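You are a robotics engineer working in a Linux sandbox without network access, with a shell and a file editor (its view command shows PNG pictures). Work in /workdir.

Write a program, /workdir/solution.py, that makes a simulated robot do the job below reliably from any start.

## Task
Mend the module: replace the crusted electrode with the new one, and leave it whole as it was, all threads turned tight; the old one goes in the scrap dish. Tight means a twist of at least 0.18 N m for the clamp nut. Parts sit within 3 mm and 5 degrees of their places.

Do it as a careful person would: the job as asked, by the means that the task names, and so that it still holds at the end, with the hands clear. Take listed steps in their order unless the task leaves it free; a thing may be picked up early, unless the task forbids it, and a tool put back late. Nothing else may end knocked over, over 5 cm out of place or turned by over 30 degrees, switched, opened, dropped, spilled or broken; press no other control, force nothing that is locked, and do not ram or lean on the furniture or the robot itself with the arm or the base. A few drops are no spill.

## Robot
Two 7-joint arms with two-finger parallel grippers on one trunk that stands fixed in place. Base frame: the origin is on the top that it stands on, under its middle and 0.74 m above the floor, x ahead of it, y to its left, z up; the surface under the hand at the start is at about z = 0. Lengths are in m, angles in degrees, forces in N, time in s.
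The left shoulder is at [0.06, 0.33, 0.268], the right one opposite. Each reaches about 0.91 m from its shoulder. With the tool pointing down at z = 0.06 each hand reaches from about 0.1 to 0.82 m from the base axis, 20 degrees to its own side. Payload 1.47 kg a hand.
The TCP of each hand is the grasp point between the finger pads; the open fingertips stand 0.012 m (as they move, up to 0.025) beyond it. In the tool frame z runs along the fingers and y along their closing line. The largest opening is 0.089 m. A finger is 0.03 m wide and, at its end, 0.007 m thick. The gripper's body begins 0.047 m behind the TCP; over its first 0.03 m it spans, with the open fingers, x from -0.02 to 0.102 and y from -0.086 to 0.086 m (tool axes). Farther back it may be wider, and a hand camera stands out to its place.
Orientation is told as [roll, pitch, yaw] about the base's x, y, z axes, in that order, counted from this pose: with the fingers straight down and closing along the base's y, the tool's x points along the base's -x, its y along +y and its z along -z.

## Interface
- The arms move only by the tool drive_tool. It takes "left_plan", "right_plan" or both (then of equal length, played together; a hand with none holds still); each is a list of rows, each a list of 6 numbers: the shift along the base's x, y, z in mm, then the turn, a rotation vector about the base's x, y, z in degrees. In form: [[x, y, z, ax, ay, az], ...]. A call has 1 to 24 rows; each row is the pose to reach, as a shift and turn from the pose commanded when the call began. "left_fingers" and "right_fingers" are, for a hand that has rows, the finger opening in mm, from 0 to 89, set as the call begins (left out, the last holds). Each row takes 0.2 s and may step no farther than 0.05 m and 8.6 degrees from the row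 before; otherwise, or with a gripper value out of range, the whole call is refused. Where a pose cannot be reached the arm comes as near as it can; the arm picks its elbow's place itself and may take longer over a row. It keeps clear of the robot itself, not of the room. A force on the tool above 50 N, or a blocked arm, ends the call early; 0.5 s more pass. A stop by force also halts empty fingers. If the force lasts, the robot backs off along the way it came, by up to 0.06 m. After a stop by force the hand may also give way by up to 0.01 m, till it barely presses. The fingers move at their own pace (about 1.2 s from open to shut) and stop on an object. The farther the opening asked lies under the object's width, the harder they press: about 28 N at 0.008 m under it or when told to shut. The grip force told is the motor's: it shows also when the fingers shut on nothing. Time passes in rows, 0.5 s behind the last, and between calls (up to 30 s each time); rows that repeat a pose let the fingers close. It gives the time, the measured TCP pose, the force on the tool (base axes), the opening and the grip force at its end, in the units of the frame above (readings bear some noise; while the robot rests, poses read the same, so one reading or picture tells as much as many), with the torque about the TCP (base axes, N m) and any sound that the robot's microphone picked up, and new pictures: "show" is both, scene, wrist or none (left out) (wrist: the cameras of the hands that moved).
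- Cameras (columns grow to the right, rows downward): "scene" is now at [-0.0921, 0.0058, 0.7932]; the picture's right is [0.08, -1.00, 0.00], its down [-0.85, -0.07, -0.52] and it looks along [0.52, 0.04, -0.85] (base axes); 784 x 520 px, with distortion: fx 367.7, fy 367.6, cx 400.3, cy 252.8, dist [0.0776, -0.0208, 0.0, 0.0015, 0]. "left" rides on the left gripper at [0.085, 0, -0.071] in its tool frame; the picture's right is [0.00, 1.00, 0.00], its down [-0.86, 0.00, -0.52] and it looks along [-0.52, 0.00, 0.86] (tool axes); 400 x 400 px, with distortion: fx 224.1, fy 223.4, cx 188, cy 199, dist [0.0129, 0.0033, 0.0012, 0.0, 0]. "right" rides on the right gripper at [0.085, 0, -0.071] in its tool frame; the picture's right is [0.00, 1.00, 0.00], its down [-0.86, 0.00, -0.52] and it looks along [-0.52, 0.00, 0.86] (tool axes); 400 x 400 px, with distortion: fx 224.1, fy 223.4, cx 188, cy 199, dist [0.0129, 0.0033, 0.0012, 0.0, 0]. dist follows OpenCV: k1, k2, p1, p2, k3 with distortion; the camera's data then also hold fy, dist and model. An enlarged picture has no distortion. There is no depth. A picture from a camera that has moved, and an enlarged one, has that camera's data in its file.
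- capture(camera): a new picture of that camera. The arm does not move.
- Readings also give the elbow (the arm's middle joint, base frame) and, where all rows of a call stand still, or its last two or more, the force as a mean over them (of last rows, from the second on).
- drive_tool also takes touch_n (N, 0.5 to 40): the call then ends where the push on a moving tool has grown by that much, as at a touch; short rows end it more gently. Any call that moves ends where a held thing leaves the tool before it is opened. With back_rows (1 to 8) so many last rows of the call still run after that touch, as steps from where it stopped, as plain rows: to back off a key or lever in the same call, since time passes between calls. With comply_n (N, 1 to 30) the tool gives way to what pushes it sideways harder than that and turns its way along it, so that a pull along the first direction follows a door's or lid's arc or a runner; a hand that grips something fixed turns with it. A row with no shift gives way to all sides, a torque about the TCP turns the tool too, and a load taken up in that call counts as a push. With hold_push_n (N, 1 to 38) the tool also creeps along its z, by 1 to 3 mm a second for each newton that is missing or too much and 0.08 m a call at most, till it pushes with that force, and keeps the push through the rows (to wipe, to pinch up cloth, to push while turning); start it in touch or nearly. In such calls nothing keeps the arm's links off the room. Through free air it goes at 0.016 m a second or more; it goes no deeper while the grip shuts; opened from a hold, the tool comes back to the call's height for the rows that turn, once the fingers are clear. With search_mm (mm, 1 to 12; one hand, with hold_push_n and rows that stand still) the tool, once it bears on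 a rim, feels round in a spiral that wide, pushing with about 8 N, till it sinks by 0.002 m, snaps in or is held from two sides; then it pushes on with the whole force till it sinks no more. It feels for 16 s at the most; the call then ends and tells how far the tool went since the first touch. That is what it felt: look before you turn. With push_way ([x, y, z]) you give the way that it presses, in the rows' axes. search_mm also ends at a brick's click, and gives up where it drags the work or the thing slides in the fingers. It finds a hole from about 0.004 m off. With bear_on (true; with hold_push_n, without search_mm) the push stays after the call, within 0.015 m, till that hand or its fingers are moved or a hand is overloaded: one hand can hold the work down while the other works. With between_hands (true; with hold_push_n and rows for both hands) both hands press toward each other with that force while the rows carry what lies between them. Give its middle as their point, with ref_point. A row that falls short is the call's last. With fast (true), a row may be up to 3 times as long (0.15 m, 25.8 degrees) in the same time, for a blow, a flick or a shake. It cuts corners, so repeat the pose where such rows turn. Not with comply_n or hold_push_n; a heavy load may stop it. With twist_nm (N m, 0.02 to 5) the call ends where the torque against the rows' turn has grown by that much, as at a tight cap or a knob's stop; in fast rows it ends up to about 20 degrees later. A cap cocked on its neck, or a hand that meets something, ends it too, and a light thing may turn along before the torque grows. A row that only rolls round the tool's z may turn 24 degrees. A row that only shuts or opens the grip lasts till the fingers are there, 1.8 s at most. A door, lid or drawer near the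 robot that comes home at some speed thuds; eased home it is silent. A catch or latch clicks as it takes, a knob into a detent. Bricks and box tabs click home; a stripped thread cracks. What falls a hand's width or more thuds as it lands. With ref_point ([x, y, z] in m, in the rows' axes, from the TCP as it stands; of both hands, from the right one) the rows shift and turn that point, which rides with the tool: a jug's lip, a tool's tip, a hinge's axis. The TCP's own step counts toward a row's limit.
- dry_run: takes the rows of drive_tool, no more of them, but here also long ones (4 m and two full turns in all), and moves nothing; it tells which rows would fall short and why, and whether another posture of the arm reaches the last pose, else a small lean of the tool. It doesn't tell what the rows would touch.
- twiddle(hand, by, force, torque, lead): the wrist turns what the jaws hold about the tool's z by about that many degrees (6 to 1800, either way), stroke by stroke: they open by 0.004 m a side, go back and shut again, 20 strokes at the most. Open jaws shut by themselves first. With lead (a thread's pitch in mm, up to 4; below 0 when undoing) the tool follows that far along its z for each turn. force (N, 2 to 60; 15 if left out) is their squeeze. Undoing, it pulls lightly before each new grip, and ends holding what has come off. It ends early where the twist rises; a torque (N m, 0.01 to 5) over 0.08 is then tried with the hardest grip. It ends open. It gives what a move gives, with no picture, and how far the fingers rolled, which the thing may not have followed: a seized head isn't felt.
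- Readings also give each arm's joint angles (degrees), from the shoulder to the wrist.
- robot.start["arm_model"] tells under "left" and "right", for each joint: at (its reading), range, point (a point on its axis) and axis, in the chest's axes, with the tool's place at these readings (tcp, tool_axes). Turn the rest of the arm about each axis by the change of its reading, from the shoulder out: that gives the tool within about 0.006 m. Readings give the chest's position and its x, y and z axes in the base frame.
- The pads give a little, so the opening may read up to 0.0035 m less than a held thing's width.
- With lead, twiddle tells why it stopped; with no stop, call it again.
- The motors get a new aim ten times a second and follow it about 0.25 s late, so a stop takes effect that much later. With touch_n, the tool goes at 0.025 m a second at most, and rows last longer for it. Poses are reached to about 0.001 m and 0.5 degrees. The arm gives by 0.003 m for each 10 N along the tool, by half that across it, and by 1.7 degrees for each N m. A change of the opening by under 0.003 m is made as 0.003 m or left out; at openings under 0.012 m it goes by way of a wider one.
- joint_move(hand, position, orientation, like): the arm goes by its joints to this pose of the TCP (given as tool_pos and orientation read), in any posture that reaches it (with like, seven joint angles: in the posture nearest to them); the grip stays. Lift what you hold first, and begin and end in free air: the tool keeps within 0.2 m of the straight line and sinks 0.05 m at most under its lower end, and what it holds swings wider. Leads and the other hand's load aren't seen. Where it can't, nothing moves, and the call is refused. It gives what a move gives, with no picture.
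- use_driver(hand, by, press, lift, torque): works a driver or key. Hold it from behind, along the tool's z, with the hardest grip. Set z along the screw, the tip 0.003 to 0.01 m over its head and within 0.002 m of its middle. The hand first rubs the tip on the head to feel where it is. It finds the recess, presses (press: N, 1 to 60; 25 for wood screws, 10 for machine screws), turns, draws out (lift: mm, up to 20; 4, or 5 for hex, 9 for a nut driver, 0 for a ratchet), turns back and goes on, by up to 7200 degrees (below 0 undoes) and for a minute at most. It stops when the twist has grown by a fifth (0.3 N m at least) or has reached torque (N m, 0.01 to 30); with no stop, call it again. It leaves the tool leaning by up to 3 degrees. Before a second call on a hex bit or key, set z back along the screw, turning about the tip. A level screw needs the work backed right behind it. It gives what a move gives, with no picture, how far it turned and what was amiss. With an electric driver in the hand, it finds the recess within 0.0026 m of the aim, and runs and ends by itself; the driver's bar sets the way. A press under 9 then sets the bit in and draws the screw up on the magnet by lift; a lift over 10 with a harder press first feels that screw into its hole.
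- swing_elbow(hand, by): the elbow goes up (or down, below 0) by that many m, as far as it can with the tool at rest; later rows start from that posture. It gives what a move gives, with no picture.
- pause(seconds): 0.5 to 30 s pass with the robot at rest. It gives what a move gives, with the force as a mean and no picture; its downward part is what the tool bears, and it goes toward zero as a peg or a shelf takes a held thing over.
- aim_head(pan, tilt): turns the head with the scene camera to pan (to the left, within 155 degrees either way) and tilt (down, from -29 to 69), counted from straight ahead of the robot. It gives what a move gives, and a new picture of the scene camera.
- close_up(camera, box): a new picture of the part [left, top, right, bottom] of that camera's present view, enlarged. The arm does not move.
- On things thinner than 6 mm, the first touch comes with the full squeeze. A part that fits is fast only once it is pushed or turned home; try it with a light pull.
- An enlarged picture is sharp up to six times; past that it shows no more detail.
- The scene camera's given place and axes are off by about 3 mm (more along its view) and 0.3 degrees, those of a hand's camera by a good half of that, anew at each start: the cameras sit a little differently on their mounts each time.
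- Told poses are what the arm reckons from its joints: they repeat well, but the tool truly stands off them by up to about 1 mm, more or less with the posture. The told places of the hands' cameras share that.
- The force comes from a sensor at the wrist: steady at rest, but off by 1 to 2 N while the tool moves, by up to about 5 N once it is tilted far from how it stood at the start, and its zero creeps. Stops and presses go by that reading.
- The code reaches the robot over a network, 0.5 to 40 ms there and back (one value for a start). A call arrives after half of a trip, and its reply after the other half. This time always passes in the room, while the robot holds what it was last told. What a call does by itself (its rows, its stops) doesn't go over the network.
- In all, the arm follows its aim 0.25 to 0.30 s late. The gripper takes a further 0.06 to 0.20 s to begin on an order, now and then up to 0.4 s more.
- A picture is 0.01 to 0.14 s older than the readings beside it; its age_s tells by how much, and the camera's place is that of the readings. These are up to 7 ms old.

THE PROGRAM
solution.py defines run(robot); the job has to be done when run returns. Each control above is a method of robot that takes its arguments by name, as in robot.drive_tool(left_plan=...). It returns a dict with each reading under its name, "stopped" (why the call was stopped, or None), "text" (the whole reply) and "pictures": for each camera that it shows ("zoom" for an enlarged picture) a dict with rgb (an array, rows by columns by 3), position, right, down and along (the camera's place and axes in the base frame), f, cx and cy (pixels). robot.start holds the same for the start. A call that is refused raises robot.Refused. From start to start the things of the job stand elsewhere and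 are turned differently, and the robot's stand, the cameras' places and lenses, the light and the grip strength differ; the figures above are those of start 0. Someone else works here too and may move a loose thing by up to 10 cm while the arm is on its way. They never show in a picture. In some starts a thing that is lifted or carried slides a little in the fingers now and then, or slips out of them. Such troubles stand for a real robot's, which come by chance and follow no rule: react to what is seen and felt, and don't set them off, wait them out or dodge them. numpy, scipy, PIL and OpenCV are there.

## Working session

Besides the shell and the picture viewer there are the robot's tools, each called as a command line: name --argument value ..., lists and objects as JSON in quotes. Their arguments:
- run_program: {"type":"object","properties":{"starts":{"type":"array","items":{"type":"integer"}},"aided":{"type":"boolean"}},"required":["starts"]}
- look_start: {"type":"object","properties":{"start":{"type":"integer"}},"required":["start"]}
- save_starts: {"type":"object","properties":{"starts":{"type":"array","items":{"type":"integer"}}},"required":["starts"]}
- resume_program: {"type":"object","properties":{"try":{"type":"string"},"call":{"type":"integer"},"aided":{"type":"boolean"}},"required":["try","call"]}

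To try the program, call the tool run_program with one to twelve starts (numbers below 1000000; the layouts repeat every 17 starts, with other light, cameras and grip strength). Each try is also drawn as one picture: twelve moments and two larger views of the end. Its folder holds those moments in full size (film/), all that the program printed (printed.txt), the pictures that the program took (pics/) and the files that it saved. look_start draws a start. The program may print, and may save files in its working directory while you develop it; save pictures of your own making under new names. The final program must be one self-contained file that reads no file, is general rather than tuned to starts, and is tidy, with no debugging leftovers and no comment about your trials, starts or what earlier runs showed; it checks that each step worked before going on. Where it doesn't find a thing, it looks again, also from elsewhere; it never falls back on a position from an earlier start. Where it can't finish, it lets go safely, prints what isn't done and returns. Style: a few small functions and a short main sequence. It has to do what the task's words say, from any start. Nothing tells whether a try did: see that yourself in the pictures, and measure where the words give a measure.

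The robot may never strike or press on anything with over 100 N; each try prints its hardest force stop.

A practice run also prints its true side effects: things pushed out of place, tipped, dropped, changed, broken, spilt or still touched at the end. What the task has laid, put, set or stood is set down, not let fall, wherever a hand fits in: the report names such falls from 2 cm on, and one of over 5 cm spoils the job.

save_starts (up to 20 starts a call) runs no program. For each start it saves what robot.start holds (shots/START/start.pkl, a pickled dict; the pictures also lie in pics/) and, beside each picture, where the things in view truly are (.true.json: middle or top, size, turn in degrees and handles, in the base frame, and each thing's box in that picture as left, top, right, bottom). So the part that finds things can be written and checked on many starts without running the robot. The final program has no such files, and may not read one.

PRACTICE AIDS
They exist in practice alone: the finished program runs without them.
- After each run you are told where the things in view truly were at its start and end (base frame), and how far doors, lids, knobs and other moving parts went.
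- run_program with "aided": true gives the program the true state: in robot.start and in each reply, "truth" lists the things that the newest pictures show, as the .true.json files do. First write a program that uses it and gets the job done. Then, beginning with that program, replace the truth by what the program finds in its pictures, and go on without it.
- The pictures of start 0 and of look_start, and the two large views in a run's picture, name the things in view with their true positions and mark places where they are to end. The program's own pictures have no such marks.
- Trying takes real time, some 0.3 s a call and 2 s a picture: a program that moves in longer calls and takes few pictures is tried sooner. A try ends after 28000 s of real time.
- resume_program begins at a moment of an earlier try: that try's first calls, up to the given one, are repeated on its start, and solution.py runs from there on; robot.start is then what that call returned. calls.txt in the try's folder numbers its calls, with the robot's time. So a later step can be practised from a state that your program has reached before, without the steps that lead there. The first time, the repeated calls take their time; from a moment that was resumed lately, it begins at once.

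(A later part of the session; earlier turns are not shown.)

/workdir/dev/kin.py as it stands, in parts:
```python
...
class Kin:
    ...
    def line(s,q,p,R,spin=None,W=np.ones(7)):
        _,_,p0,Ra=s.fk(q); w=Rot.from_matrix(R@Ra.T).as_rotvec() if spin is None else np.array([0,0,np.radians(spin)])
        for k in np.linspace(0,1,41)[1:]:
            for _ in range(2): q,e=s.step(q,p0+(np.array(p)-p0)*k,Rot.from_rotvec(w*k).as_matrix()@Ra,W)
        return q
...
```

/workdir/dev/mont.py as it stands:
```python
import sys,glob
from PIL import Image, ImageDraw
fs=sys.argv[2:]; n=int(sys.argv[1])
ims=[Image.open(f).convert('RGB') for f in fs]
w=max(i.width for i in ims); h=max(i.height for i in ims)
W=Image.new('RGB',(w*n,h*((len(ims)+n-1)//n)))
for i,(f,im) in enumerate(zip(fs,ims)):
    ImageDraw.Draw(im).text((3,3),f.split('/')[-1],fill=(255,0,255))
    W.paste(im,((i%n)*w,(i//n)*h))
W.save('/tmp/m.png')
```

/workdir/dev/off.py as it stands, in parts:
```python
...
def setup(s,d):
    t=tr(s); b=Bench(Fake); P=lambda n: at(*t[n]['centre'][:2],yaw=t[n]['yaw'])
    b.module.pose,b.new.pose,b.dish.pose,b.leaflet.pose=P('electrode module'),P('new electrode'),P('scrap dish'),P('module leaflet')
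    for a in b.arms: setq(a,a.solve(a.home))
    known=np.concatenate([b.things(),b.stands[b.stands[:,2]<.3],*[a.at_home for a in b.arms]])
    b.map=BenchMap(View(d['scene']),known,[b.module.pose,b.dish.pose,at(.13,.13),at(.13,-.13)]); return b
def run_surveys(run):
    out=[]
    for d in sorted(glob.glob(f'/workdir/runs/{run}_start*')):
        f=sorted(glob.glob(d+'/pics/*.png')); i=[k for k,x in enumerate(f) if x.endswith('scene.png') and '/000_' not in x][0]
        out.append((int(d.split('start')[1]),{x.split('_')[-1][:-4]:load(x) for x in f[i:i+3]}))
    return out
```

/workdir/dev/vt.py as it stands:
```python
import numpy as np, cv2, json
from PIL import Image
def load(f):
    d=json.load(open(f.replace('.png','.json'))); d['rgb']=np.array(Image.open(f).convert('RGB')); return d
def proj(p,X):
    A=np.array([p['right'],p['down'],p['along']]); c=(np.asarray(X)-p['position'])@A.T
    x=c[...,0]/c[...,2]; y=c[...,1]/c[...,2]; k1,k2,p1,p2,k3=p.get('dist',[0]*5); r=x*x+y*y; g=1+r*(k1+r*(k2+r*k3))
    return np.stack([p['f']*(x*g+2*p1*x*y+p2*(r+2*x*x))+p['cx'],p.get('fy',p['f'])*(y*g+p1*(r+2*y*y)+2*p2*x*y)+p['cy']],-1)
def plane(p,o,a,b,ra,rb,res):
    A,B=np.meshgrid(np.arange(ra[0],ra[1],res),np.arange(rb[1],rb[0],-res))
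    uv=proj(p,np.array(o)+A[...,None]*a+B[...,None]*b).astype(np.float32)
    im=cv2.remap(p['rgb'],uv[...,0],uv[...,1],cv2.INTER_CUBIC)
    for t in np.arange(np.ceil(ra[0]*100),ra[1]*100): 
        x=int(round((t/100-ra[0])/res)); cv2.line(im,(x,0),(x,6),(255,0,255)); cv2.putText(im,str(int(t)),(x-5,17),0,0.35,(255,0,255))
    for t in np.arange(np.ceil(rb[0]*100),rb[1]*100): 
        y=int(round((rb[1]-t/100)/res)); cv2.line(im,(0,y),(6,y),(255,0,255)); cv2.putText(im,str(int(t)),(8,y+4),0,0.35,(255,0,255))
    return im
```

```bash
cd /workdir; for d in runs/026_*; do echo "== $d"; grep -E "worker|travel|SETBACK" $d/log.txt | head -30; done; cat dev/s1.py dev/s2.py dev/data.py dev/lib2.py; ls runs | tail -70 | tr '\n' ' '
```

```text
== runs/026_start305
  13.5 worker right [[-1.0, 0.0, 0.26], [0.04, 1.0, 0.77], [1.0, -0.0, 1.27]]
 563.7 SETBACK the module is not where it was
 583.7 SETBACK the module is not where it was
== runs/026_start310
   9.6 worker left [[-1.0, 0.0, 0.26], [0.98, 0.18, 1.13], [0.0, 1.0, 0.77], [-0.28, -0.96, 0.67]]
  84.1 travel left [43.93, 0.03]
 512.9 SETBACK the fingers missed the bar
 525.4 travel left [79.28, 122.46, 124.96, 93.83, 92.96, 100.45]
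 525.4 SETBACK joint_move was refused: it found no way there; nothing moved
 918.9 travel left [12.79, 0.03]
== runs/026_start314
   9.6 worker left [[-1.0, 0.0, 0.26], [0.71, 0.71, 1.03], [-0.85, -0.53, 0.21], [0.7, -0.72, 0.88]]
 390.3 travel left [4.35, 3.64, 4.34, 3.7, 4.39, 3.74]
 398.6 SETBACK the crusted electrode is not in its place
 398.6 travel left [3.52, 3.28, 3.87, 3.26, 3.88, 3.28]
 427.3 travel right [458.11, 458.14, 458.17, 458.2, 455.53, 429.76]
 464.5 travel right [466.02, 466.05, 466.08, 466.11, 454.11, 426.37]
 478.5 travel right [466.17, 466.2, 466.23, 466.26, 452.52, 422.27]
 483.3 travel right [799.17, 799.2, 764.89, 723.36, 628.28, 533.07]
 499.1 travel right [562.81, 566.26, 574.45, 585.99, 600.53, 618.19]
 500.1 travel right [572.87, 574.07, 586.79, 603.55, 623.2, 646.78]
 501.1 travel right [562.82, 566.29, 574.21, 585.79, 600.34, 618.04]
 502.0 travel right [767.63, 734.09, 698.96, 656.58, 612.5, 581.19]
 522.0 travel left [165.02, 220.32, 258.99, 250.59, 242.0, 314.53]
 526.4 SETBACK joint_move was refused: it found no way there; nothing moved
 529.9 travel right [734.85, 734.88, 696.23, 650.4, 602.84, 453.74]
 537.0 travel right [469.3, 471.52, 478.39, 488.65, 501.45, 516.98]
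 538.0 travel right [476.61, 477.19, 488.27, 502.67, 519.52, 539.66]
 538.9 travel right [468.64, 471.46, 478.34, 488.52, 501.56, 517.36]
 539.9 travel right [778.92, 739.99, 701.79, 656.79, 609.65, 500.92]
 560.3 travel left [185.74, 245.78, 252.75, 250.69, 248.46, 248.31]
 565.4 SETBACK joint_move was refused: it found no way there; nothing moved
 570.5 travel right [737.91, 737.94, 699.49, 653.65, 606.12, 458.89]
 577.6 travel right [476.05, 477.57, 486.09, 496.58, 509.62, 525.54]
 578.6 travel right [481.44, 480.98, 492.32, 506.99, 524.24, 544.83]
 580.3 travel right [474.05, 477.11, 483.88, 493.9, 506.5, 521.79]
 581.3 travel right [772.83, 736.12, 698.75, 654.32, 607.54, 500.92]
 601.8 travel left [166.9, 218.05, 257.07, 251.95, 247.34, 318.95]
 605.5 SETBACK joint_move was refused: it found no way there; nothing moved
 609.6 travel right [737.51, 737.54, 698.99, 653.4, 605.87, 459.16]
 616.7 travel right [474.64, 477.48, 484.9, 495.42, 508.34, 524.22]
from off import *
for s,d in sorted([x for r in sys.argv[1:] for x in run_surveys(r)],key=lambda x:x[0]%17):
    t=tr(s); b=Bench(Fake); V=[View(d[c]) for c in ('scene','left','right')]; t0=time.time(); line=f'{s%17:2d} {s}'
    for n,p in (('electrode module',b.module),('scrap dish',b.dish),('new electrode',b.new)):
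        h=sightings(b,V,p,[p.resting(UPRIGHT)],[.35,0,0],.68); e=[np.linalg.norm(q[:2,3]-t[n]['centre'][:2]) for _,q in h]
        line+=' | '+('%.2f %4.0fmm %3.0f wrong %.2f'%(h[0][0],e[0]*1000,wrap(yaw_of(h[0][1])-t[n]['yaw'],180),max([x[0] for x,k in zip(h,e) if k>.03]+[0])) if h else 'none')
        p.pose=at(*t[n]['centre'][:2],yaw=t[n]['yaw'])
        if p is b.module: b.leaflet.pose=at(*t['module leaflet']['centre'][:2],yaw=t['module leaflet']['yaw'])
    print(line,'%.0fs'%(time.time()-t0),flush=True)
"""offline: whole sequence on all layouts"""
from off import *
S={s%17:(s,d) for r in ('020','022','021') for s,d in run_surveys(r)}
def grab(b,a,p,any_way=False):
    T,e=best_grip(b,a,p,any_way); setq(a,a.solve(T)); p.pose=b.pose_of(p); a.load,a.hold=p,hold_of(p,p.pose,T); p.seated=False
    return f' {p.name[:3]}'+(f'({e:.3f})' if e<.015 else '')+(f'[{a.side[0]} lean {tilt_of(T@DOWN):.0f}]' if any_way else '')
def go(b,a,place):
    goal=place@np.linalg.inv(a.hold); w=low_way(b,a,goal); top=w and max((x@a.hold)[2,3] for x in w)
    q=a.solve(goal); setq(a,q); p=a.load; p.pose=place; a.load=None; setq(a,a.solve(hover(a,goal)))
    return f':{len(w)}/{top*1000:.0f}' if w else ':HIGH'
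def parkit(b,a,t): return go(b,a,free_place(b,a,t,a.load,a.hold)[0])
def handy(b,a,p):
    s=''
    for _ in range(4):
        if a is b.worker if p.seated else best_grip(b,a,p)[1]>.008: return s
        h=b.worker if p.seated else max(b.arms,key=lambda e:best_grip(b,e,p,True)[1]+.003*(e is a)); s+=grab(b,h,p,not p.seated)+parkit(b,h,a); setq(h,h.solve(h.home))
    return s+' UNHANDY'
for L in map(int,sys.argv[1:]) if sys.argv[1:] else range(17):
    t0=time.time(); b=setup(*S[L]); me=[merit(b,a) for a in b.arms]; w=b.worker=b.arms[np.argmax(me)]
    line=f'{L:2d} {w.side:5s} {me[0]:.3f} {me[1]:.3f}'
    try:
        for p in (b.cover,*b.nuts,b.bar): line+=grab(b,w,p)+parkit(b,w,w)
        a=max(b.arms,key=lambda e:ease_in_dish(b,e)+.025*(e is w)); line+=handy(b,a,b.old)+grab(b,a,b.old)
        T,e=best_pose(b,a,[b.dish.pose@at(x,0,.004,y)@np.linalg.inv(a.hold) for x in (0,.012,-.012) for y in range(0,360,45)],[b.dish]); line+=go(b,a,T@a.hold)+(f'(dish {e:.3f})' if e<.015 else '')+' |'
        for n in b.nuts: n.seat[2,3]=NUT_FREE
        for p in (b.new,b.bar,*b.nuts,b.cover):
            line+=handy(b,w,p)+grab(b,w,p)
            T,e=best_pose(b,w,[b.module.pose@p.seat@at(yaw=y)@np.linalg.inv(w.hold) for y in (range(0,360,30) if p.round else (0,180) if p is b.new else (0,))],[b.module])
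            line+=go(b,w,T@w.hold)+(f'(seat {e:.3f})' if e<.015 else ''); p.seated=True
    except Setback as x: line+=' !! '+str(x)
    print(line,'%.0fs'%(time.time()-t0),flush=True)
import glob,pickle,json,numpy as np
from vt import load
def truth(layout):
    t={}
    for s in (layout,layout+17):
        for f in glob.glob(f'/workdir/shots/{s}/pics/*.true.json'):
            for x in json.load(open(f))['things']:
                if 'centre' in x: t.setdefault(x['name'],x)
    extra={4:(.189,.37,-36),9:(.18,.341,-168),10:(.01,-.149,4),11:(.25,.305,123),5:(.221,.503,-107),8:(.336,.394,-100),1:(.609,-.346,44),2:(.518,.438,-36)}
    if 'new electrode' not in t and layout in extra: e=extra[layout]; t['new electrode']=dict(centre=[e[0],e[1],.023],yaw=e[2])
    return t
def surveys():
    out=[]
    for f in sorted(glob.glob('/workdir/runs/009_start*/survey.pkl')):
        d=pickle.load(open(f,'rb')); out.append((int(f.split('start')[1].split('/')[0]),d))
    for f in sorted(glob.glob('/workdir/runs/014_start*/pics/00[1-9]_scene.png')):
        out.append((int(f.split('start')[1].split('/')[0]),{'scene':load(f)}))
    return sorted(out,key=lambda x:x[0]%17)
import sys,time,pickle; sys.path.insert(0,'/workdir/dev')
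from drops import *
from vt import load
def log(*a): pass
exec(''.join(open(f'/workdir/src/{n}.py').read() for n in ('a_base','b_vision','c_arm')))
np.set_printoptions(suppress=True,precision=3,linewidth=200)
def tool_of(p):
    A=np.array([p['right'],p['down'],p['along']]).T; C=frame(p['position'],A)
    M=frame([.085,0,-.071],np.array([[0,1,0],[-.857,0,-.515],[-.515,0,.857]]).T); return C@np.linalg.inv(M)
def show(v):
    return np.ascontiguousarray((np.clip(np.nan_to_num(v.rgb,nan=0)*.7+np.isnan(v.rgb)*[.3,0,.3],0,1)*255).astype(np.uint8))
def draw(im,v,marks,pose,col=(0,255,0)):
    for c,_ in marks:
        if not faces_away(v,apply(pose,c)): cv2.polylines(im,[(cv2.convexHull(v.project(apply(pose,c)).astype(np.float32))*16).astype(np.int32)],True,col,1,cv2.LINE_AA,4)
def save(ims,n):
    ims=list(ims)+[0*ims[0]]*(-len(ims)%n); cv2.imwrite('/tmp/m.png',np.vstack([np.hstack(ims[i:i+n]) for i in range(0,len(ims),n)])[...,::-1])
014_start109 014_start110 014_start111 014_start112 014_start113 014_start114 015_start0 016_start0 017_start0 018_start0 019_start0 019_start1 019_start10 019_start12 019_start14 019_start2 019_start4 019_start9 020_start200 020_start201 020_start203 020_start204 020_start205 020_start206 020_start207 020_start208 020_start209 020_start211 020_start212 021_start300 021_start302 021_start303 021_start304 021_start305 021_start309 021_start310 021_start311 021_start312 021_start313 021_start314 021_start316 022_start340 022_start341 022_start342 022_start343 022_start344 022_start345 022_start346 022_start347 022_start349 022_start352 022_start353 022_start355 023_start304 023_start305 023_start310 023_start314 023_start408 023_start409 023_start411 023_start417 023_start418 023_start420 023_start421 023_start422 024_start408 025_start408 026_start305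 026_start310 026_start314 
```

```bash
cd /workdir; cat > dev/w1.py <<'EOF'
from off import *
ims=[]
R=sorted([x for r in sys.argv[1:] for x in run_surveys(r)],key=lambda x:x[0]%17)
for s,d in R:
    b=setup(s,d); m=b.map
    print(s%17,s,np.round(m.walls[1:],2).tolist())
    im=np.ascontiguousarray((np.clip(m.rgb*.7,0,1)*255).astype(np.uint8)); im[m.bench]=im[m.bench]*[.8,1,.8]; im[~m.seen]//=3
    for w in m.walls:
        n=np.array(w[:2]); p=n*w[2]; t=np.array([-n[1],n[0]])
        a,c=[((p+k*t-m.CENTRE+m.RADIUS)/m.CELL)[::-1].astype(int) for k in (-2,2)]
        cv2.line(im,tuple(map(int,a)),tuple(map(int,c)),(255,0,0),1)
    im=np.ascontiguousarray(im[::-1,::-1]); cv2.putText(im,f'{s%17} {s}',(5,20),0,.6,(255,255,0),2); ims.append(im)
n=5; ims+= [0*ims[0]]*(-len(ims)%n); cv2.imwrite('/tmp/m.png',np.vstack([np.hstack(ims[i:i+n]) for i in range(0,len(ims),n)])[...,::-1])
EOF
cd dev; python3 w1.py 023 026
```

```text
0 408 [[-0.16, -0.99, 0.68], [0.42, -0.91, 1.07], [1.0, -0.0, 1.27]]
1 409 [[0.0, 1.0, 0.91], [0.0, -1.0, 0.85]]
3 411 [[-0.15, -0.99, 0.66], [0.4, -0.92, 1.03], [1.0, 0.01, 1.12]]
4 310 [[0.98, 0.18, 1.13], [0.0, 1.0, 0.89], [-0.3, -0.95, 0.67]]
4 310 [[0.98, 0.18, 1.13], [0.0, 1.0, 0.77], [-0.28, -0.96, 0.67]]
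8 314 [[0.71, 0.7, 1.03], [-0.85, -0.53, 0.21], [0.7, -0.72, 0.89]]
8 314 [[0.71, 0.71, 1.03], [-0.85, -0.53, 0.21], [0.7, -0.72, 0.88]]
9 417 [[-0.0, 1.0, 0.68], [-0.27, -0.96, 0.68], [0.98, -0.21, 1.12]]
10 418 [[0.0, 1.0, 0.53], [0.0, -1.0, 0.92], [0.95, -0.31, 1.16], [1.0, -0.0, 1.27]]
12 420 [[0.0, 1.0, 0.43], [-0.04, -1.0, 0.89], [0.96, -0.27, 1.14]]
13 421 [[1.0, -0.0, 1.27]]
14 422 [[-0.04, -1.0, 0.78], [0.22, -0.98, 0.97], [1.0, -0.0, 1.27]]
15 304 [[0.71, 0.7, 1.03], [-0.88, -0.48, 0.26], [0.73, -0.68, 0.93]]
16 305 [[0.04, 1.0, 0.77], [1.0, -0.0, 1.27]]
16 305 [[0.04, 1.0, 0.77], [1.0, -0.0, 1.27]]
```

View /tmp/m.png

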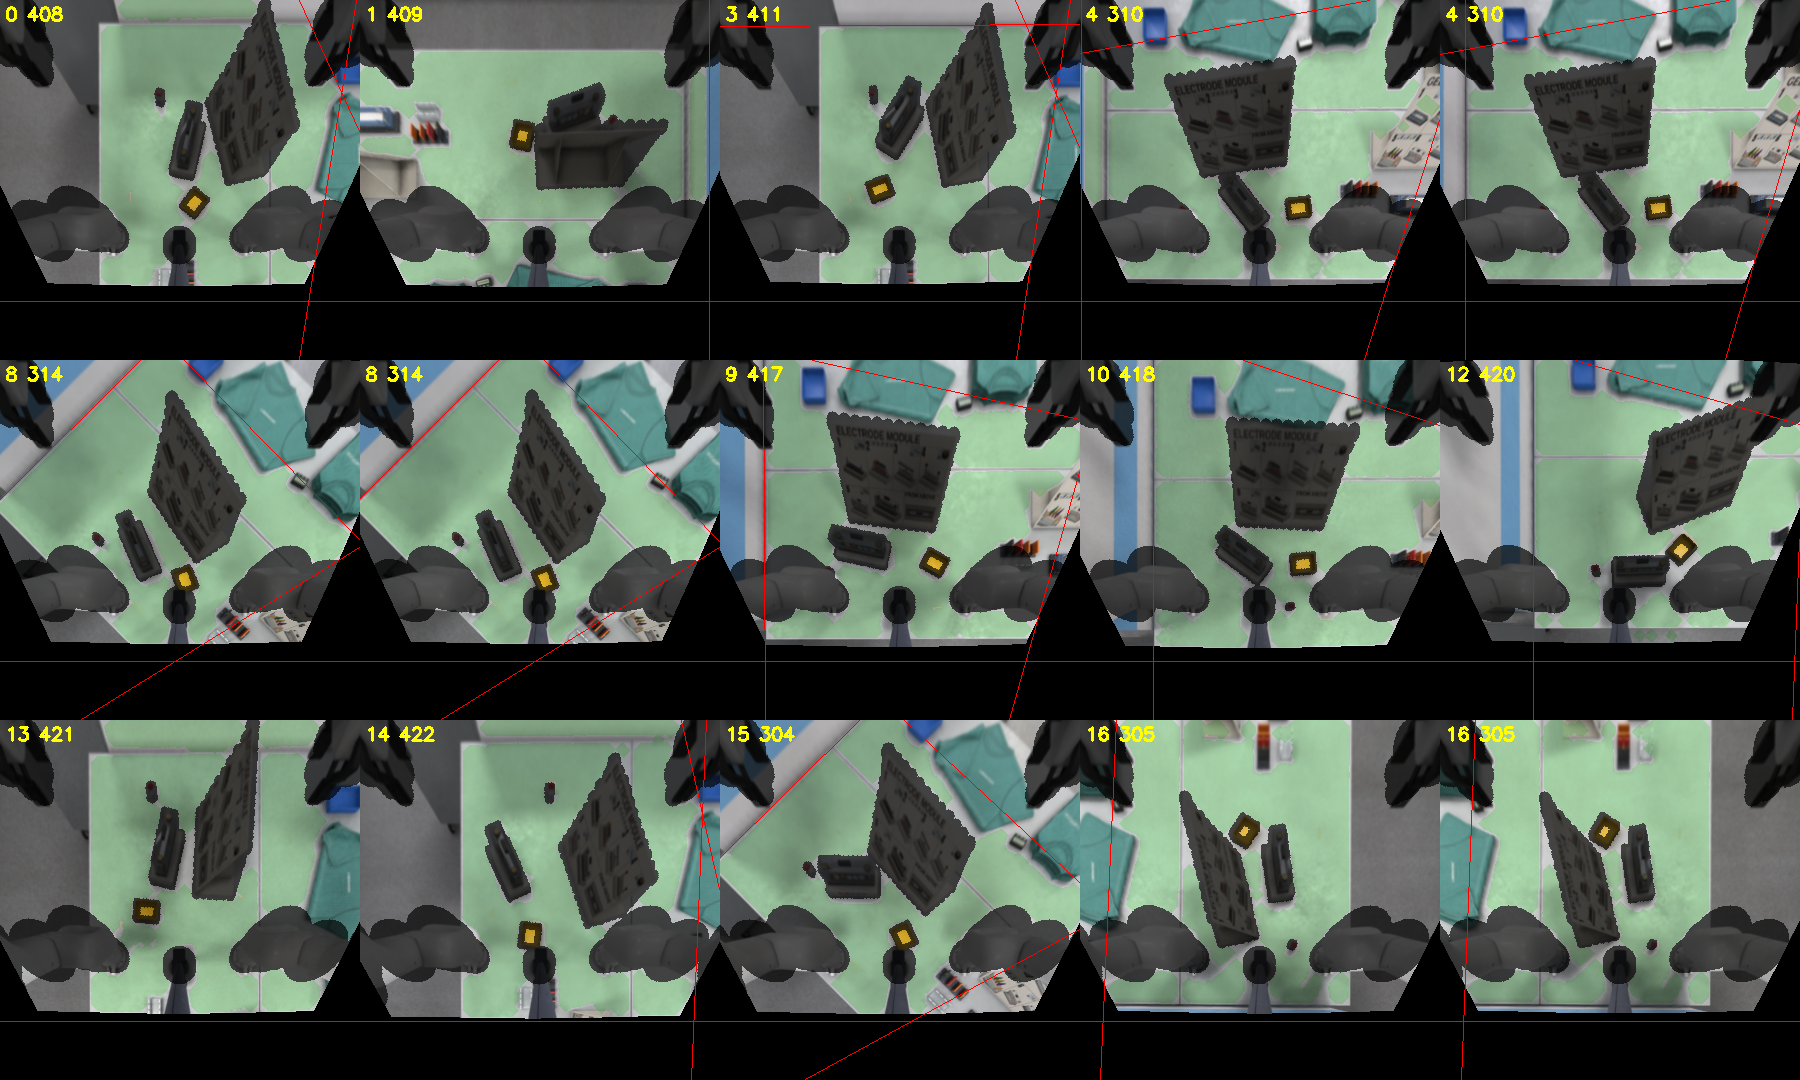

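```bash
cd /workdir; awk '$1>495 && $1<600' runs/026_start310/log.txt | cut -c1-220; echo ======; awk '$1>540 && $1<640' runs/026_start305/log.txt | cut -c1-220
```

```text
 495.2 locate module 0.94 (-0.1 0.0 -0.0 | -0.0 0.0 -0.2) truth err -0.2 -0.4 yaw -0.5 z 0.061/0.025 tilt 0/0
 499.4 locate bar 0.99 (1.2 -0.0 -0.0 | 0.0 0.0 0.1) truth err 1.2 0.1 yaw 0.1 z 0.006/0.006 tilt 0/0
 499.4 take bar left lean 0 tilt 0
 506.4 locate bar 0.97 (-0.9 -1.2 -0.0 | 0.0 0.0 -0.2) truth err 3.3 2.9 yaw -0.1 z 0.006/0.006 tilt 0/0
 509.4    settle (0.7 -0.6 -1.2 | -0.3 0.0 0.1)
 510.2    settle (-0.7 0.5 -0.1 | 0.1 -0.0 0.2)
 510.9    settle (0.7 -0.7 0.2 | 0.1 -0.0 0.2)
 512.9 gap bar 0.0089 0.2 [ 0.1 -0.2  0.1]
 512.9 SETBACK the fingers missed the bar
 521.9 locate module 0.99 (0.1 -0.3 -0.0 | -0.0 -0.0 -0.0) truth err -0.0 -0.6 yaw -0.5 z 0.061/0.025 tilt 0/0
 525.4 locate bar 0.02 (-0.6 1.6 -0.0 | -0.0 -0.0 2.0) truth err 69.7 67.6 yaw 2.9 z 0.006/0.006 tilt 0/0
 525.4    sighted 0.66 (-70.1 -66.8 -0.0 | 0.0 0.0 179.2) truth err 0.2 -0.9 yaw 0.1 z 0.006/0.006 tilt 0/0
 525.4 travel left [79.28, 122.46, 124.96, 93.83, 92.96, 100.45]
 525.4 SETBACK joint_move was refused: it found no way there; nothing moved
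 534.1 locate bar 0.98 (-0.1 2.5 -0.0 | -0.0 0.0 0.2) truth err 0.1 1.6 yaw 0.3 z 0.006/0.006 tilt 0/0
 534.1 take bar right lean 0 tilt 0
 541.3 locate bar 0.95 (-0.2 -0.1 -0.0 | 0.0 0.0 0.1) truth err -0.1 1.5 yaw 0.4 z 0.006/0.006 tilt 0/0
 544.4    settle (-1.0 0.5 -0.3 | -0.0 -0.3 -0.1)
 545.1    settle (-0.6 0.6 0.0 | -0.0 -0.3 -0.1)
 545.8    settle (1.3 -0.4 0.2 | 0.0 0.1 -0.1)
 548.0 gap bar 0.0199 27.8 [-0.5 -0.1  0.3]
 548.0 hold bar 0.85 (-0.3 -1.8 0.0 | -0.0 0.0 -0.1) knob [ 0.1 -0.  19.5]
 549.2 lifted [ 0.3  0.  -1.2]
 549.2 carry bar 12 up to 0.049, ends 0.016 over
 555.2 set_down bar True (-0.0 -0.0 -0.1 | 0.0 -0.0 0.4) [ 0.4  -0.21  0.  ] 0
 564.8 locate module 0.96 (-0.3 0.4 -0.0 | -0.0 0.0 -0.0) truth err -0.4 -0.2 yaw -0.5 z 0.061/0.025 tilt 0/0
 568.0 locate bar 0.91 (1.3 -2.2 -0.0 | 0.0 -0.0 0.3) truth err 1.1 -1.1 yaw 0.3 z 0.006/0.006 tilt 0/0
 568.0 take bar left lean 0 tilt 0
 575.0 locate bar 0.91 (-0.9 0.1 -0.0 | 0.0 -0.0 0.0) truth err 0.3 -1.0 yaw 0.3 z 0.006/0.006 tilt 0/0
 578.0    settle (-0.5 0.1 -0.5 | 0.1 0.0 -0.1)
 578.8    settle (-0.5 0.1 0.0 | -0.0 0.0 -0.1)
 579.5    settle (0.4 0.5 -0.1 | 0.1 0.0 0.4)
 581.5 gap bar 0.0199 27.6 [0.  0.1 0.4]
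 581.5 hold bar 0.77 (-0.6 0.2 0.0 | 0.0 0.0 -0.1) knob [ 0.3  0.  19.5]
 582.6 lifted [ 0.3 -0.5 -1. ]
 582.6 carry bar 45 up to 0.166, ends 0.041 over
 595.6 hold bar 0.92 (-0.3 0.2 0.5 | 0.0 0.0 0.1) knob [-0.4  0.2 19.5]
 596.8    settle (0.1 -0.7 1.6 | -0.1 0.1 0.1)
 597.5    settle (0.1 0.0 0.9 | -0.1 0.1 0.1)
 598.2    settle (0.1 -0.7 0.1 | 0.3 -0.2 -0.2)
======
 546.8 hold bar 0.88 (0.1 0.2 0.5 | 0.0 -0.0 0.0) knob [-0.   0.3 19.2]
 548.0    settle (-0.1 -0.3 1.2 | 0.4 -0.4 0.1)
 548.7    settle (-0.1 -0.2 0.4 | -0.1 0.2 -0.0)
 552.9 is_down bar (0.7 0.3 -0.1 | 0.1 -0.1 0.1) [-0.4 -0.5  2.1]
 559.1 locate module 0.6 (0.4 0.1 -0.0 | -0.0 0.0 -0.2) truth err 0.4 -0.5 yaw -0.1 z 0.061/0.025 tilt 0/0
 559.1 confirm bar 0.85 (0.5 0.5 -0.0 | -0.0 0.0 0.2)
 559.1 == screw a nut tight
 560.6 locate module 0.52 (-0.2 0.1 -0.0 | -0.0 0.0 0.1) truth err 0.2 -0.4 yaw -0.0 z 0.061/0.025 tilt 0/0
 560.6    sighted 0.63 (5.4 -33.4 -0.0 | -0.0 -0.0 0.3) truth err 5.7 -33.9 yaw 0.2 z 0.061/0.025 tilt 0/0
 562.1 locate module 0.26 (0.3 -0.4 -0.0 | -0.0 -0.0 1.0) truth err 6.0 -34.3 yaw 1.2 z 0.061/0.025 tilt 0/0
 562.1    sighted 0.6 (-12.5 -48.9 0.0 | -0.0 0.0 -0.1) truth err -6.7 -82.8 yaw 0.1 z 0.061/0.025 tilt 0/0
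 563.7 locate module 0.24 (-1.3 -1.3 -0.0 | 0.0 -0.0 0.1) truth err -8.0 -84.1 yaw 0.2 z 0.061/0.025 tilt 0/0
 563.7 SETBACK the module is not where it was
 574.5 inspect module [{'centre': [0.463, -0.09, 0.061], 'yaw': 8.0, 'tilt': 0}]
 574.5     0.78 [ 0.463 -0.095 -0.003] tilt 6 truth err -0.5 0.0 yaw -0.0 z 0.061/0.024 tilt 0/6
 574.5     0.78 [ 0.463 -0.095 -0.003] tilt 6 truth err -0.5 0.0 yaw -0.0 z 0.061/0.024 tilt 0/6
 574.5     0.69 [ 0.463 -0.09  -0.   ] tilt 0 truth err -0.4 -0.3 yaw 0.1 z 0.061/0.025 tilt 0/0
 574.5     0.69 [ 0.463 -0.09  -0.   ] tilt 0 truth err -0.4 -0.3 yaw 0.1 z 0.061/0.025 tilt 0/0
 574.5     0.39 [ 0.454 -0.052 -0.008] tilt 4 truth err -9.8 41.2 yaw 0.1 z 0.061/0.018 tilt 0/4
 580.6 locate module 0.4 (-0.8 -0.9 0.0 | 0.0 0.0 0.1) truth err -1.3 -0.9 yaw 0.0 z 0.061/0.024 tilt 0/6
 580.6    sighted 0.65 (-3.6 24.6 0.0 | -0.0 0.0 0.1) truth err -4.1 24.7 yaw 0.1 z 0.061/0.024 tilt 0/6
 582.1 locate module 0.26 (0.3 3.3 0.0 | -0.0 0.0 -0.7) truth err -3.8 28.0 yaw -0.6 z 0.061/0.024 tilt 0/6
 582.1    sighted 0.66 (-16.8 64.2 -0.0 | -0.0 0.0 180.0) truth err -19.2 78.5 yaw 0.1 z 0.061/0.024 tilt 0/6
 583.7 locate module 0.4 (-1.7 1.1 -0.0 | 0.0 -0.0 0.0) truth err -20.8 79.6 yaw 0.1 z 0.061/0.024 tilt 0/6
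 583.7 SETBACK the module is not where it was
 596.6 inspect module [{'centre': [0.463, -0.09, 0.061], 'yaw': 8.0, 'tilt': 0}]
 596.6     0.59 [ 0.464 -0.091 -0.   ] tilt 0 truth err 0.8 -0.8 yaw 0.0 z 0.061/0.025 tilt 0/0
 596.6     0.59 [ 0.464 -0.091 -0.   ] tilt 0 truth err 0.8 -0.8 yaw 0.0 z 0.061/0.025 tilt 0/0
 596.6     0.47 [ 0.464 -0.091 -0.   ] tilt 0 truth err 0.9 -0.9 yaw -0.0 z 0.061/0.025 tilt 0/0
 596.6     0.47 [ 0.464 -0.091 -0.   ] tilt 0 truth err 0.9 -0.9 yaw -0.0 z 0.061/0.025 tilt 0/0
 596.6     0.30 [ 0.448 -0.131 -0.   ] tilt 0 truth err -15.5 -40.5 yaw 0.2 z 0.061/0.025 tilt 0/0
 602.7 locate module 0.85 (-0.6 0.4 -0.0 | 0.0 -0.0 0.0) truth err 0.2 -0.3 yaw 0.1 z 0.061/0.025 tilt 0/0
 605.6 locate nut 0.89 (0.3 0.4 -0.0 | -0.0 0.0 -2.3) truth err 0.4 0.4 yaw 73.7 z 0.008/0.008 tilt 0/0
 605.6 take nut right lean 0 tilt 0
 612.8 locate nut 0.8 (-0.5 -0.4 -0.0 | -0.0 0.0 -2.8) truth err -0.1 -0.0 yaw 70.9 z 0.008/0.008 tilt 0/0
 615.9    settle (0.1 -0.2 -0.4 | -0.0 0.1 0.0)
 617.4 hold nut 0.68 (0.1 0.4 -0.0 | -0.0 -0.0 -1.1) knob [ 0.1  0.  17.2]
 618.6 lifted [-0.3  0.1  0.2]
 618.6 carry nut 20 up to 0.164, ends 0.021 over
 625.3 hold nut 0.69 (-0.1 0.3 0.1 | -0.0 -0.0 -0.0) knob [ 0.2  0.4 17.2]
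 626.3    settle (-0.1 -0.2 1.6 | -0.0 0.0 0.0)
 627.0    settle (0.1 -0.3 0.7 | -0.0 0.0 0.0)
 629.2 is_down nut (-0.3 -0.3 0.4 | -0.0 0.0 0.0) [-0.5  0.1  0.6]
 634.8 locate module 0.78 (-1.3 -0.5 -0.0 | -0.0 -0.0 0.2) truth err -0.1 -0.8 yaw 0.3 z 0.061/0.025 tilt 0/0
 634.8 confirm nut 0.99 (-0.0 0.0 0.0 | -0.0 0.0 1.4)
 638.1 locate module 0.93 (0.6 -0.1 -0.0 | -0.0 0.0 -0.1) truth err 0.4 -0.9 yaw 0.1 z 0.061/0.025 tilt 0/0
```

```bash
cd /workdir; awk '$1>330 && $1<470' runs/026_start314/log.txt | cut -c1-260; ls runs/026_start314 runs/026_start314/pics | head -120 | tr '\n' ' '
```

```text
 341.1 set_down bar True (-0.2 0.8 -0.2 | 0.1 -0.0 -0.0) [0.44 0.47 0.  ] 0
 345.8 == find the crusted electrode
 348.0 locate module 0.42 (-0.1 0.1 -0.0 | -0.0 -0.0 -0.0) truth err -0.1 0.6 yaw 0.3 z 0.061/0.025 tilt 0/0
 348.0    sighted 0.86 (-0.4 0.1 -0.0 | -0.0 -0.0 -179.9) truth err -0.4 0.6 yaw 0.4 z 0.061/0.025 tilt 0/0
 348.0 direction [0.41 0.86]
 348.0 confirm crusted electrode 0.97 (0.2 0.2 -0.0 | 0.0 -0.0 0.5)
 348.0 == scrap the crusted electrode
 352.9 locate dish 0.56 (0.9 -1.4 -0.0 | 0.0 -0.0 0.3) truth err -0.4 0.2 yaw -0.3 z 0.013/0.012 tilt 0/0
 355.9 locate module 0.87 (0.5 0.4 -0.0 | -0.0 -0.0 -0.0) truth err 0.1 1.0 yaw 0.3 z 0.061/0.025 tilt 0/0
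 355.9 take crusted electrode left lean 0 tilt 0
 360.9 locate module 0.85 (0.2 -0.4 -0.0 | -0.0 -0.0 -0.1) truth err 0.3 0.6 yaw 0.3 z 0.061/0.025 tilt 0/0
 364.0    settle (0.3 0.1 -0.2 | -0.2 0.1 0.0)
 365.5 gap crusted electrode 0.026 28.2 [-0.6 -0.4  0.2]
 365.5 hold crusted electrode 0.3 (0.2 5.2 0.0 | 0.0 -0.0 0.1) knob [-0.2 -0.  13.3]
 367.7 pull crusted electrode [-0.3, -0.3, -0.4]
 369.3 lifted [-1.  -0.1  0. ]
 369.3 carry crusted electrode 36 up to 0.165, ends 0.012 over
 379.4 locate dish 0.55 (-0.6 0.1 -0.0 | 0.0 0.0 -0.2) truth err -1.0 0.2 yaw -0.5 z 0.013/0.012 tilt 0/0
 379.4 carry crusted electrode 10 up to 0.064, ends 0.012 over
 385.5 set_down crusted electrode True (0.5 -0.8 -0.1 | 0.1 -0.3 0.1) [ 0.143 -0.028  0.004] 0
 390.3 travel left [4.35, 3.64, 4.34, 3.7, 4.39, 3.74]
 398.6 locate dish 0.56 (2.2 -2.1 -0.0 | 0.0 0.0 -0.0) truth err 0.3 -1.9 yaw -0.5 z 0.013/0.012 tilt 0/0
 398.6 confirm crusted electrode 0.96 (-2.2 4.7 -0.0 | 0.0 0.0 0.5)
 398.6 SETBACK the crusted electrode is not in its place
 398.6 travel left [3.52, 3.28, 3.87, 3.26, 3.88, 3.28]
 411.4 inspect crusted electrode [{'centre': [0.141, -0.023, 0.027], 'yaw': -158.0, 'tilt': 0}]
 411.4 sweep crusted electrode []
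 427.3 travel right [458.11, 458.14, 458.17, 458.2, 455.53, 429.76]
 430.1 sweep crusted electrode ['0.73 0.334 0.461', '0.73 0.334 0.461', '0.72 0.337 0.493', '0.68 0.334 0.462', '0.68 0.334 0.462', '0.67 0.331 0.401']
 450.4 inspect crusted electrode [{'centre': [0.141, -0.023, 0.027], 'yaw': -158.0, 'tilt': 0}]
 464.5 travel right [466.02, 466.05, 466.08, 466.11, 454.11, 426.37]
 468.5 sweep crusted electrode ['0.73 0.336 0.492', '0.71 0.334 0.403', '0.67 0.337 0.461', '0.67 0.337 0.461', '0.63 -0.158 -0.338', '0.62 0.336 0.461']
runs/026_start314: calls.txt film film.png log.txt pics printed.txt solution.py  runs/026_start314/pics: 000_left.json 000_left.png 000_right.json 000_right.png 000_scene.json 000_scene.png 006_scene.json 006_scene.png 007_left.json 007_left.png 008_right.json 008_right.png 011_left.json 011_left.png 013_left.json 013_left.png 015_left.json 015_left.png 018_left.json 018_left.png 020_left.json 020_left.png 023_left.json 023_left.png 029_left.json 029_left.png 050_left.json 050_left.png 054_left.json 054_left.png 056_left.json 056_left.png 109_left.json 109_left.png 122_left.json 122_left.png 125_left.json 125_left.png 127_left.json 127_left.png 179_left.json 179_left.png 190_left.json 190_left.png 194_left.json 194_left.png 201_left.json 201_left.png 218_left.json 218_left.png 220_left.json 220_left.png 222_left.json 222_left.png 225_left.json 225_left.png 230_left.json 230_left.png 237_left.json 237_left.png 248_left.json 248_left.png 252_left.json 252_left.png 255_left.json 255_left.png 257_left.json 257_left.png 259_left.json 259_left.png 266_scene.json 266_scene.png 267_left.json 267_left.png 268_right.json 268_right.png 270_left.json 270_left.png 272_left.json 272_left.png 274_left.json 274_left.png 276_left.json 276_left.png 282_scene.json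 282_scene.png 283_left.json 283_left.png 284_right.json 284_right.png 289_scene.json 289_scene.png 290_left.json 290_left.png 291_right.json 291_right.png 296_right.json 296_right.png 298_right.json 298_right.png 300_right.json 300_right.png 302_right.json 302_right.png 317_right.json 317_right.png 319_right.json 319_right.png 321_right.json 321_right.png 
```

```bash
cd /workdir; grep -n "capture" runs/026_start305/calls.txt | awk '$0 ~ /5[5-9][0-9]\.|34[0-9]\./' | head -20; ls runs/026_start305/pics/*.png | tr '\n' ' ' | sed 's#runs/026_start305/pics/##g'
```

```text
181:181 342.6 s capture
306:306 559.2 s capture
308:308 560.6 s capture
310:310 562.1 s capture
312:312 563.7 s capture
314:314 566.3 s capture
316:316 569.6 s capture
318:318 572.0 s capture
320:320 574.5 s capture
322:322 580.6 s capture
324:324 582.1 s capture
326:326 583.7 s capture
328:328 589.2 s capture
330:330 591.7 s capture
332:332 594.2 s capture
334:334 596.6 s capture
000_left.png 000_right.png 000_scene.png 007_scene.png 008_left.png 009_right.png 012_right.png 014_right.png 017_right.png 019_right.png 021_right.png 025_right.png 030_right.png 051_right.png 055_right.png 057_right.png 111_right.png 124_right.png 127_right.png 129_right.png 178_right.png 189_right.png 192_right.png 196_right.png 211_right.png 213_right.png 216_right.png 224_right.png 240_left.png 243_left.png 246_left.png 250_left.png 254_left.png 263_left.png 267_right.png 271_right.png 278_right.png 291_right.png 293_right.png 296_right.png 304_right.png 310_right.png 316_right.png 322_right.png 324_right.png 326_right.png 329_right.png 337_right.png 342_right.png 350_right.png 352_right.png 355_right.png 357_right.png 359_right.png 361_right.png 363_right.png 365_right.png 367_right.png 369_right.png 371_right.png 373_right.png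 375_right.png 378_right.png 380_right.png 382_right.png 384_right.png 387_right.png 391_right.png 395_right.png 404_right.png 407_right.png 410_right.png 412_right.png 473_right.png 475_right.png 478_right.png 485_right.png 489_right.png 495_right.png 501_right.png 504_right.png 507_right.png 509_right.png 569_right.png 571_right.png 574_right.png 582_right.png 586_right.png 601_right.png 
```

```bash
cd /workdir; P=runs/026_start305/pics; python3 dev/mont.py 4 $P/350_right.png $P/352_right.png $P/359_right.png $P/361_right.png $P/363_right.png $P/365_right.png $P/216_right.png $P/387_right.png
```

```text
(no output)
```

View /tmp/m.png

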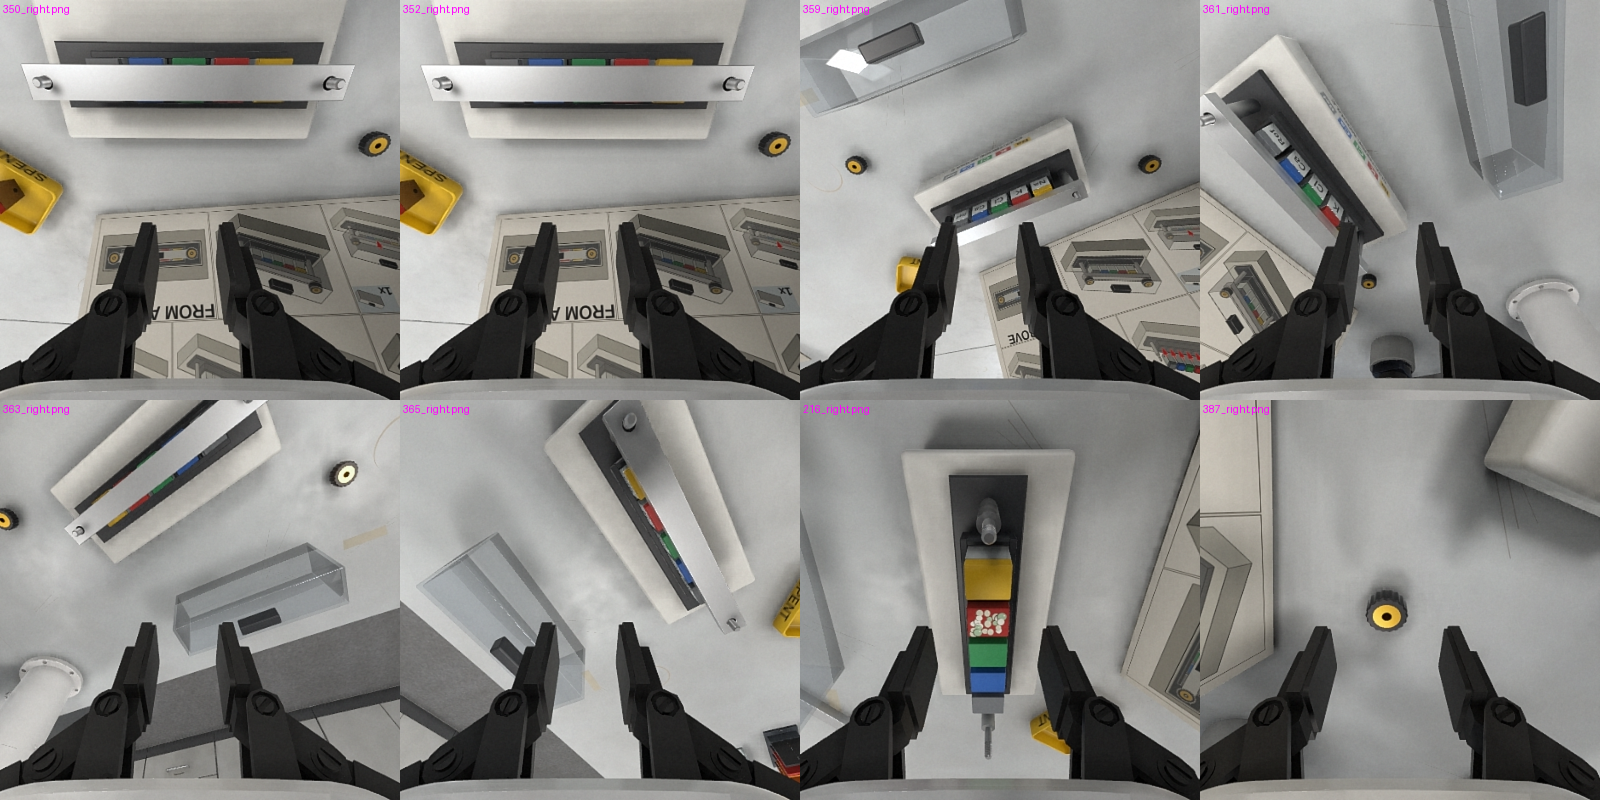

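```bash
cd /workdir; cat dev/f1.py dev/drops.py; cat dev/vt.py; ls runs/022_start340 runs/022_start340/pics | head -40 | tr '\n' ' '
```

```text
from lib2 import *
def make(n): return {'cover':make_cover,'bar':make_bar,'nut':lambda:make_nut(0),'crusted electrode':lambda:make_electrode(n,0,RED,BROWN),'new electrode':lambda:make_electrode(n,0,RED)}[n]()
def case(r):
    part=make(r['name']); V=[View(p,r['corr'],T,hand_outlines(g)) for p,T,g in r['views']]
    mod=make_module(); others=[moved(r['module'],mod.shape)]
    P=[None,make_cover(),make_bar(),make_dish(),make_nut(0),make_nut(0),make('new electrode'),make('new electrode')]
    idx={0:1,1:4,2:5,3:2,4:6,5:7}[r['i']]
    for k in range(1,8):
        if k!=idx and not r['seated'][k] and r['poses'][k] is not None and k!=1: others.append(moved(r['poses'][k],P[k].shape))
    if len(r['poses'])>8: others.append(moved(r['poses'][8],make_leaflet(None).shape))
    if idx==4: others.append(moved(r['module']@at(.088,z=.111),P[4].shape))
    return part,V,np.concatenate(others)
def search(part,V,taken,r):
    hits=[]
    for v in V:
        for way in part.ways:
            for z,c,rad in [(0,r['release'],.3)]+([(.045,r['module'],.13),(.1,r['module'],.13)] if 'hi' in sys.argv else []):
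                hits+=find(v,part.marks,part.resting(way),np.r_[c[:2,3],z],rad)
    free=lambda p:(cdist([apply(p,part.corners).mean(0)],taken[:,:3])).min()>0.011
    hits=sorted([h for h in hits if free(h[1])],key=lambda h:-h[0])
    keep=[]
    for s,p in hits:
        if not any(matches(p,q,.004,10) for q in keep): keep.append(p)
    out=[]
    for p in keep[:14]:
        q,s,_=fit(V,part.marks,p,TUMBLED,spans=WIDE); 
        if free(q): out.append((np.sort(s)[-2:].mean(),q,s))
    return sorted(out,key=lambda h:-h[0])
if __name__=='__main__':
  ims=[]
  for r in drops():
    t=r['t']
    if not t or t['centre'][2]<0 or sys.argv[1] not in r['name'] and sys.argv[1]!='all': continue
    t0=time.time(); part,V,taken=case(r); out=search(part,V,taken,r)
    c=lambda p:(lambda k:(k.min(0)+k.max(0))/2)(apply(p,part.corners))
    ok=[np.linalg.norm(c(p)-t['centre'])<.005 and abs(tilt_of(p)-t['tilt']%(180 if r['name']=='bar' else 360))<12 for s,p,_ in out]
    line=f"{r['id']} {r['name'][:7]:7s} tilt {t['tilt']:3d} z {t['centre'][2]:.3f} d {np.linalg.norm(t['centre'][:2]-r['release'][:2,3]):.2f} nv {len(V)} {'OK ' if ok and ok[0] else 'BAD'}"
    if out: s,p,ss=out[0]; line+=f" {s:.2f} {ss.round(2)} err {np.round(1000*(c(p)-t['centre']))} tilt {tilt_of(p):.0f} next-wrong {max([o[0] for o,k in zip(out,ok) if not k]+[0]):.2f} right {max([o[0] for o,k in zip(out,ok) if k]+[0]):.2f}"
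    print(line,'%.0fs'%(time.time()-t0),flush=True)
    if not(ok and ok[0]):
        for v in V:
            im=show(v); out and draw(im,v,part.marks,out[0][1]); cv2.circle(im,v.project(np.array(t['centre'])).astype(int),3,(255,0,255)); cv2.putText(im,r['id'],(3,15),0,.5,(255,0,255)); ims.append(im[:330])
  ims and save(ims[:16],4)
import pickle,glob,numpy as np
def drops():
    out=[]
    for f in sorted(glob.glob('/workdir/runs/022_start*/drops.pkl')):
        for i,r in enumerate(pickle.load(open(f,'rb'))): r['id']=f.split('start')[1][:3]+'.%d'%i; r['i']=i; out.append(r)
    return out
import numpy as np, cv2, json
from PIL import Image
def load(f):
    d=json.load(open(f.replace('.png','.json'))); d['rgb']=np.array(Image.open(f).convert('RGB')); return d
def proj(p,X):
    A=np.array([p['right'],p['down'],p['along']]); c=(np.asarray(X)-p['position'])@A.T
    x=c[...,0]/c[...,2]; y=c[...,1]/c[...,2]; k1,k2,p1,p2,k3=p.get('dist',[0]*5); r=x*x+y*y; g=1+r*(k1+r*(k2+r*k3))
    return np.stack([p['f']*(x*g+2*p1*x*y+p2*(r+2*x*x))+p['cx'],p.get('fy',p['f'])*(y*g+p1*(r+2*y*y)+2*p2*x*y)+p['cy']],-1)
def plane(p,o,a,b,ra,rb,res):
    A,B=np.meshgrid(np.arange(ra[0],ra[1],res),np.arange(rb[1],rb[0],-res))
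    uv=proj(p,np.array(o)+A[...,None]*a+B[...,None]*b).astype(np.float32)
    im=cv2.remap(p['rgb'],uv[...,0],uv[...,1],cv2.INTER_CUBIC)
    for t in np.arange(np.ceil(ra[0]*100),ra[1]*100): 
        x=int(round((t/100-ra[0])/res)); cv2.line(im,(x,0),(x,6),(255,0,255)); cv2.putText(im,str(int(t)),(x-5,17),0,0.35,(255,0,255))
    for t in np.arange(np.ceil(rb[0]*100),rb[1]*100): 
        y=int(round((rb[1]-t/100)/res)); cv2.line(im,(0,y),(6,y),(255,0,255)); cv2.putText(im,str(int(t)),(8,y+4),0,0.35,(255,0,255))
    return im
runs/022_start340: calls.txt drops.pkl film film.png log.txt pics printed.txt solution.py  runs/022_start340/pics: 000_left.json 000_left.png 000_right.json 000_right.png 000_scene.json 000_scene.png 007_scene.json 007_scene.png 008_left.json 008_left.png 009_right.json 009_right.png 012_left.json 012_left.png 014_left.json 014_left.png 016_left.json 016_left.png 019_left.json 019_left.png 023_left.json 023_left.png 025_left.json 025_left.png 031_left.json 031_left.png 041_left.json 041_left.png 043_left.json 
```

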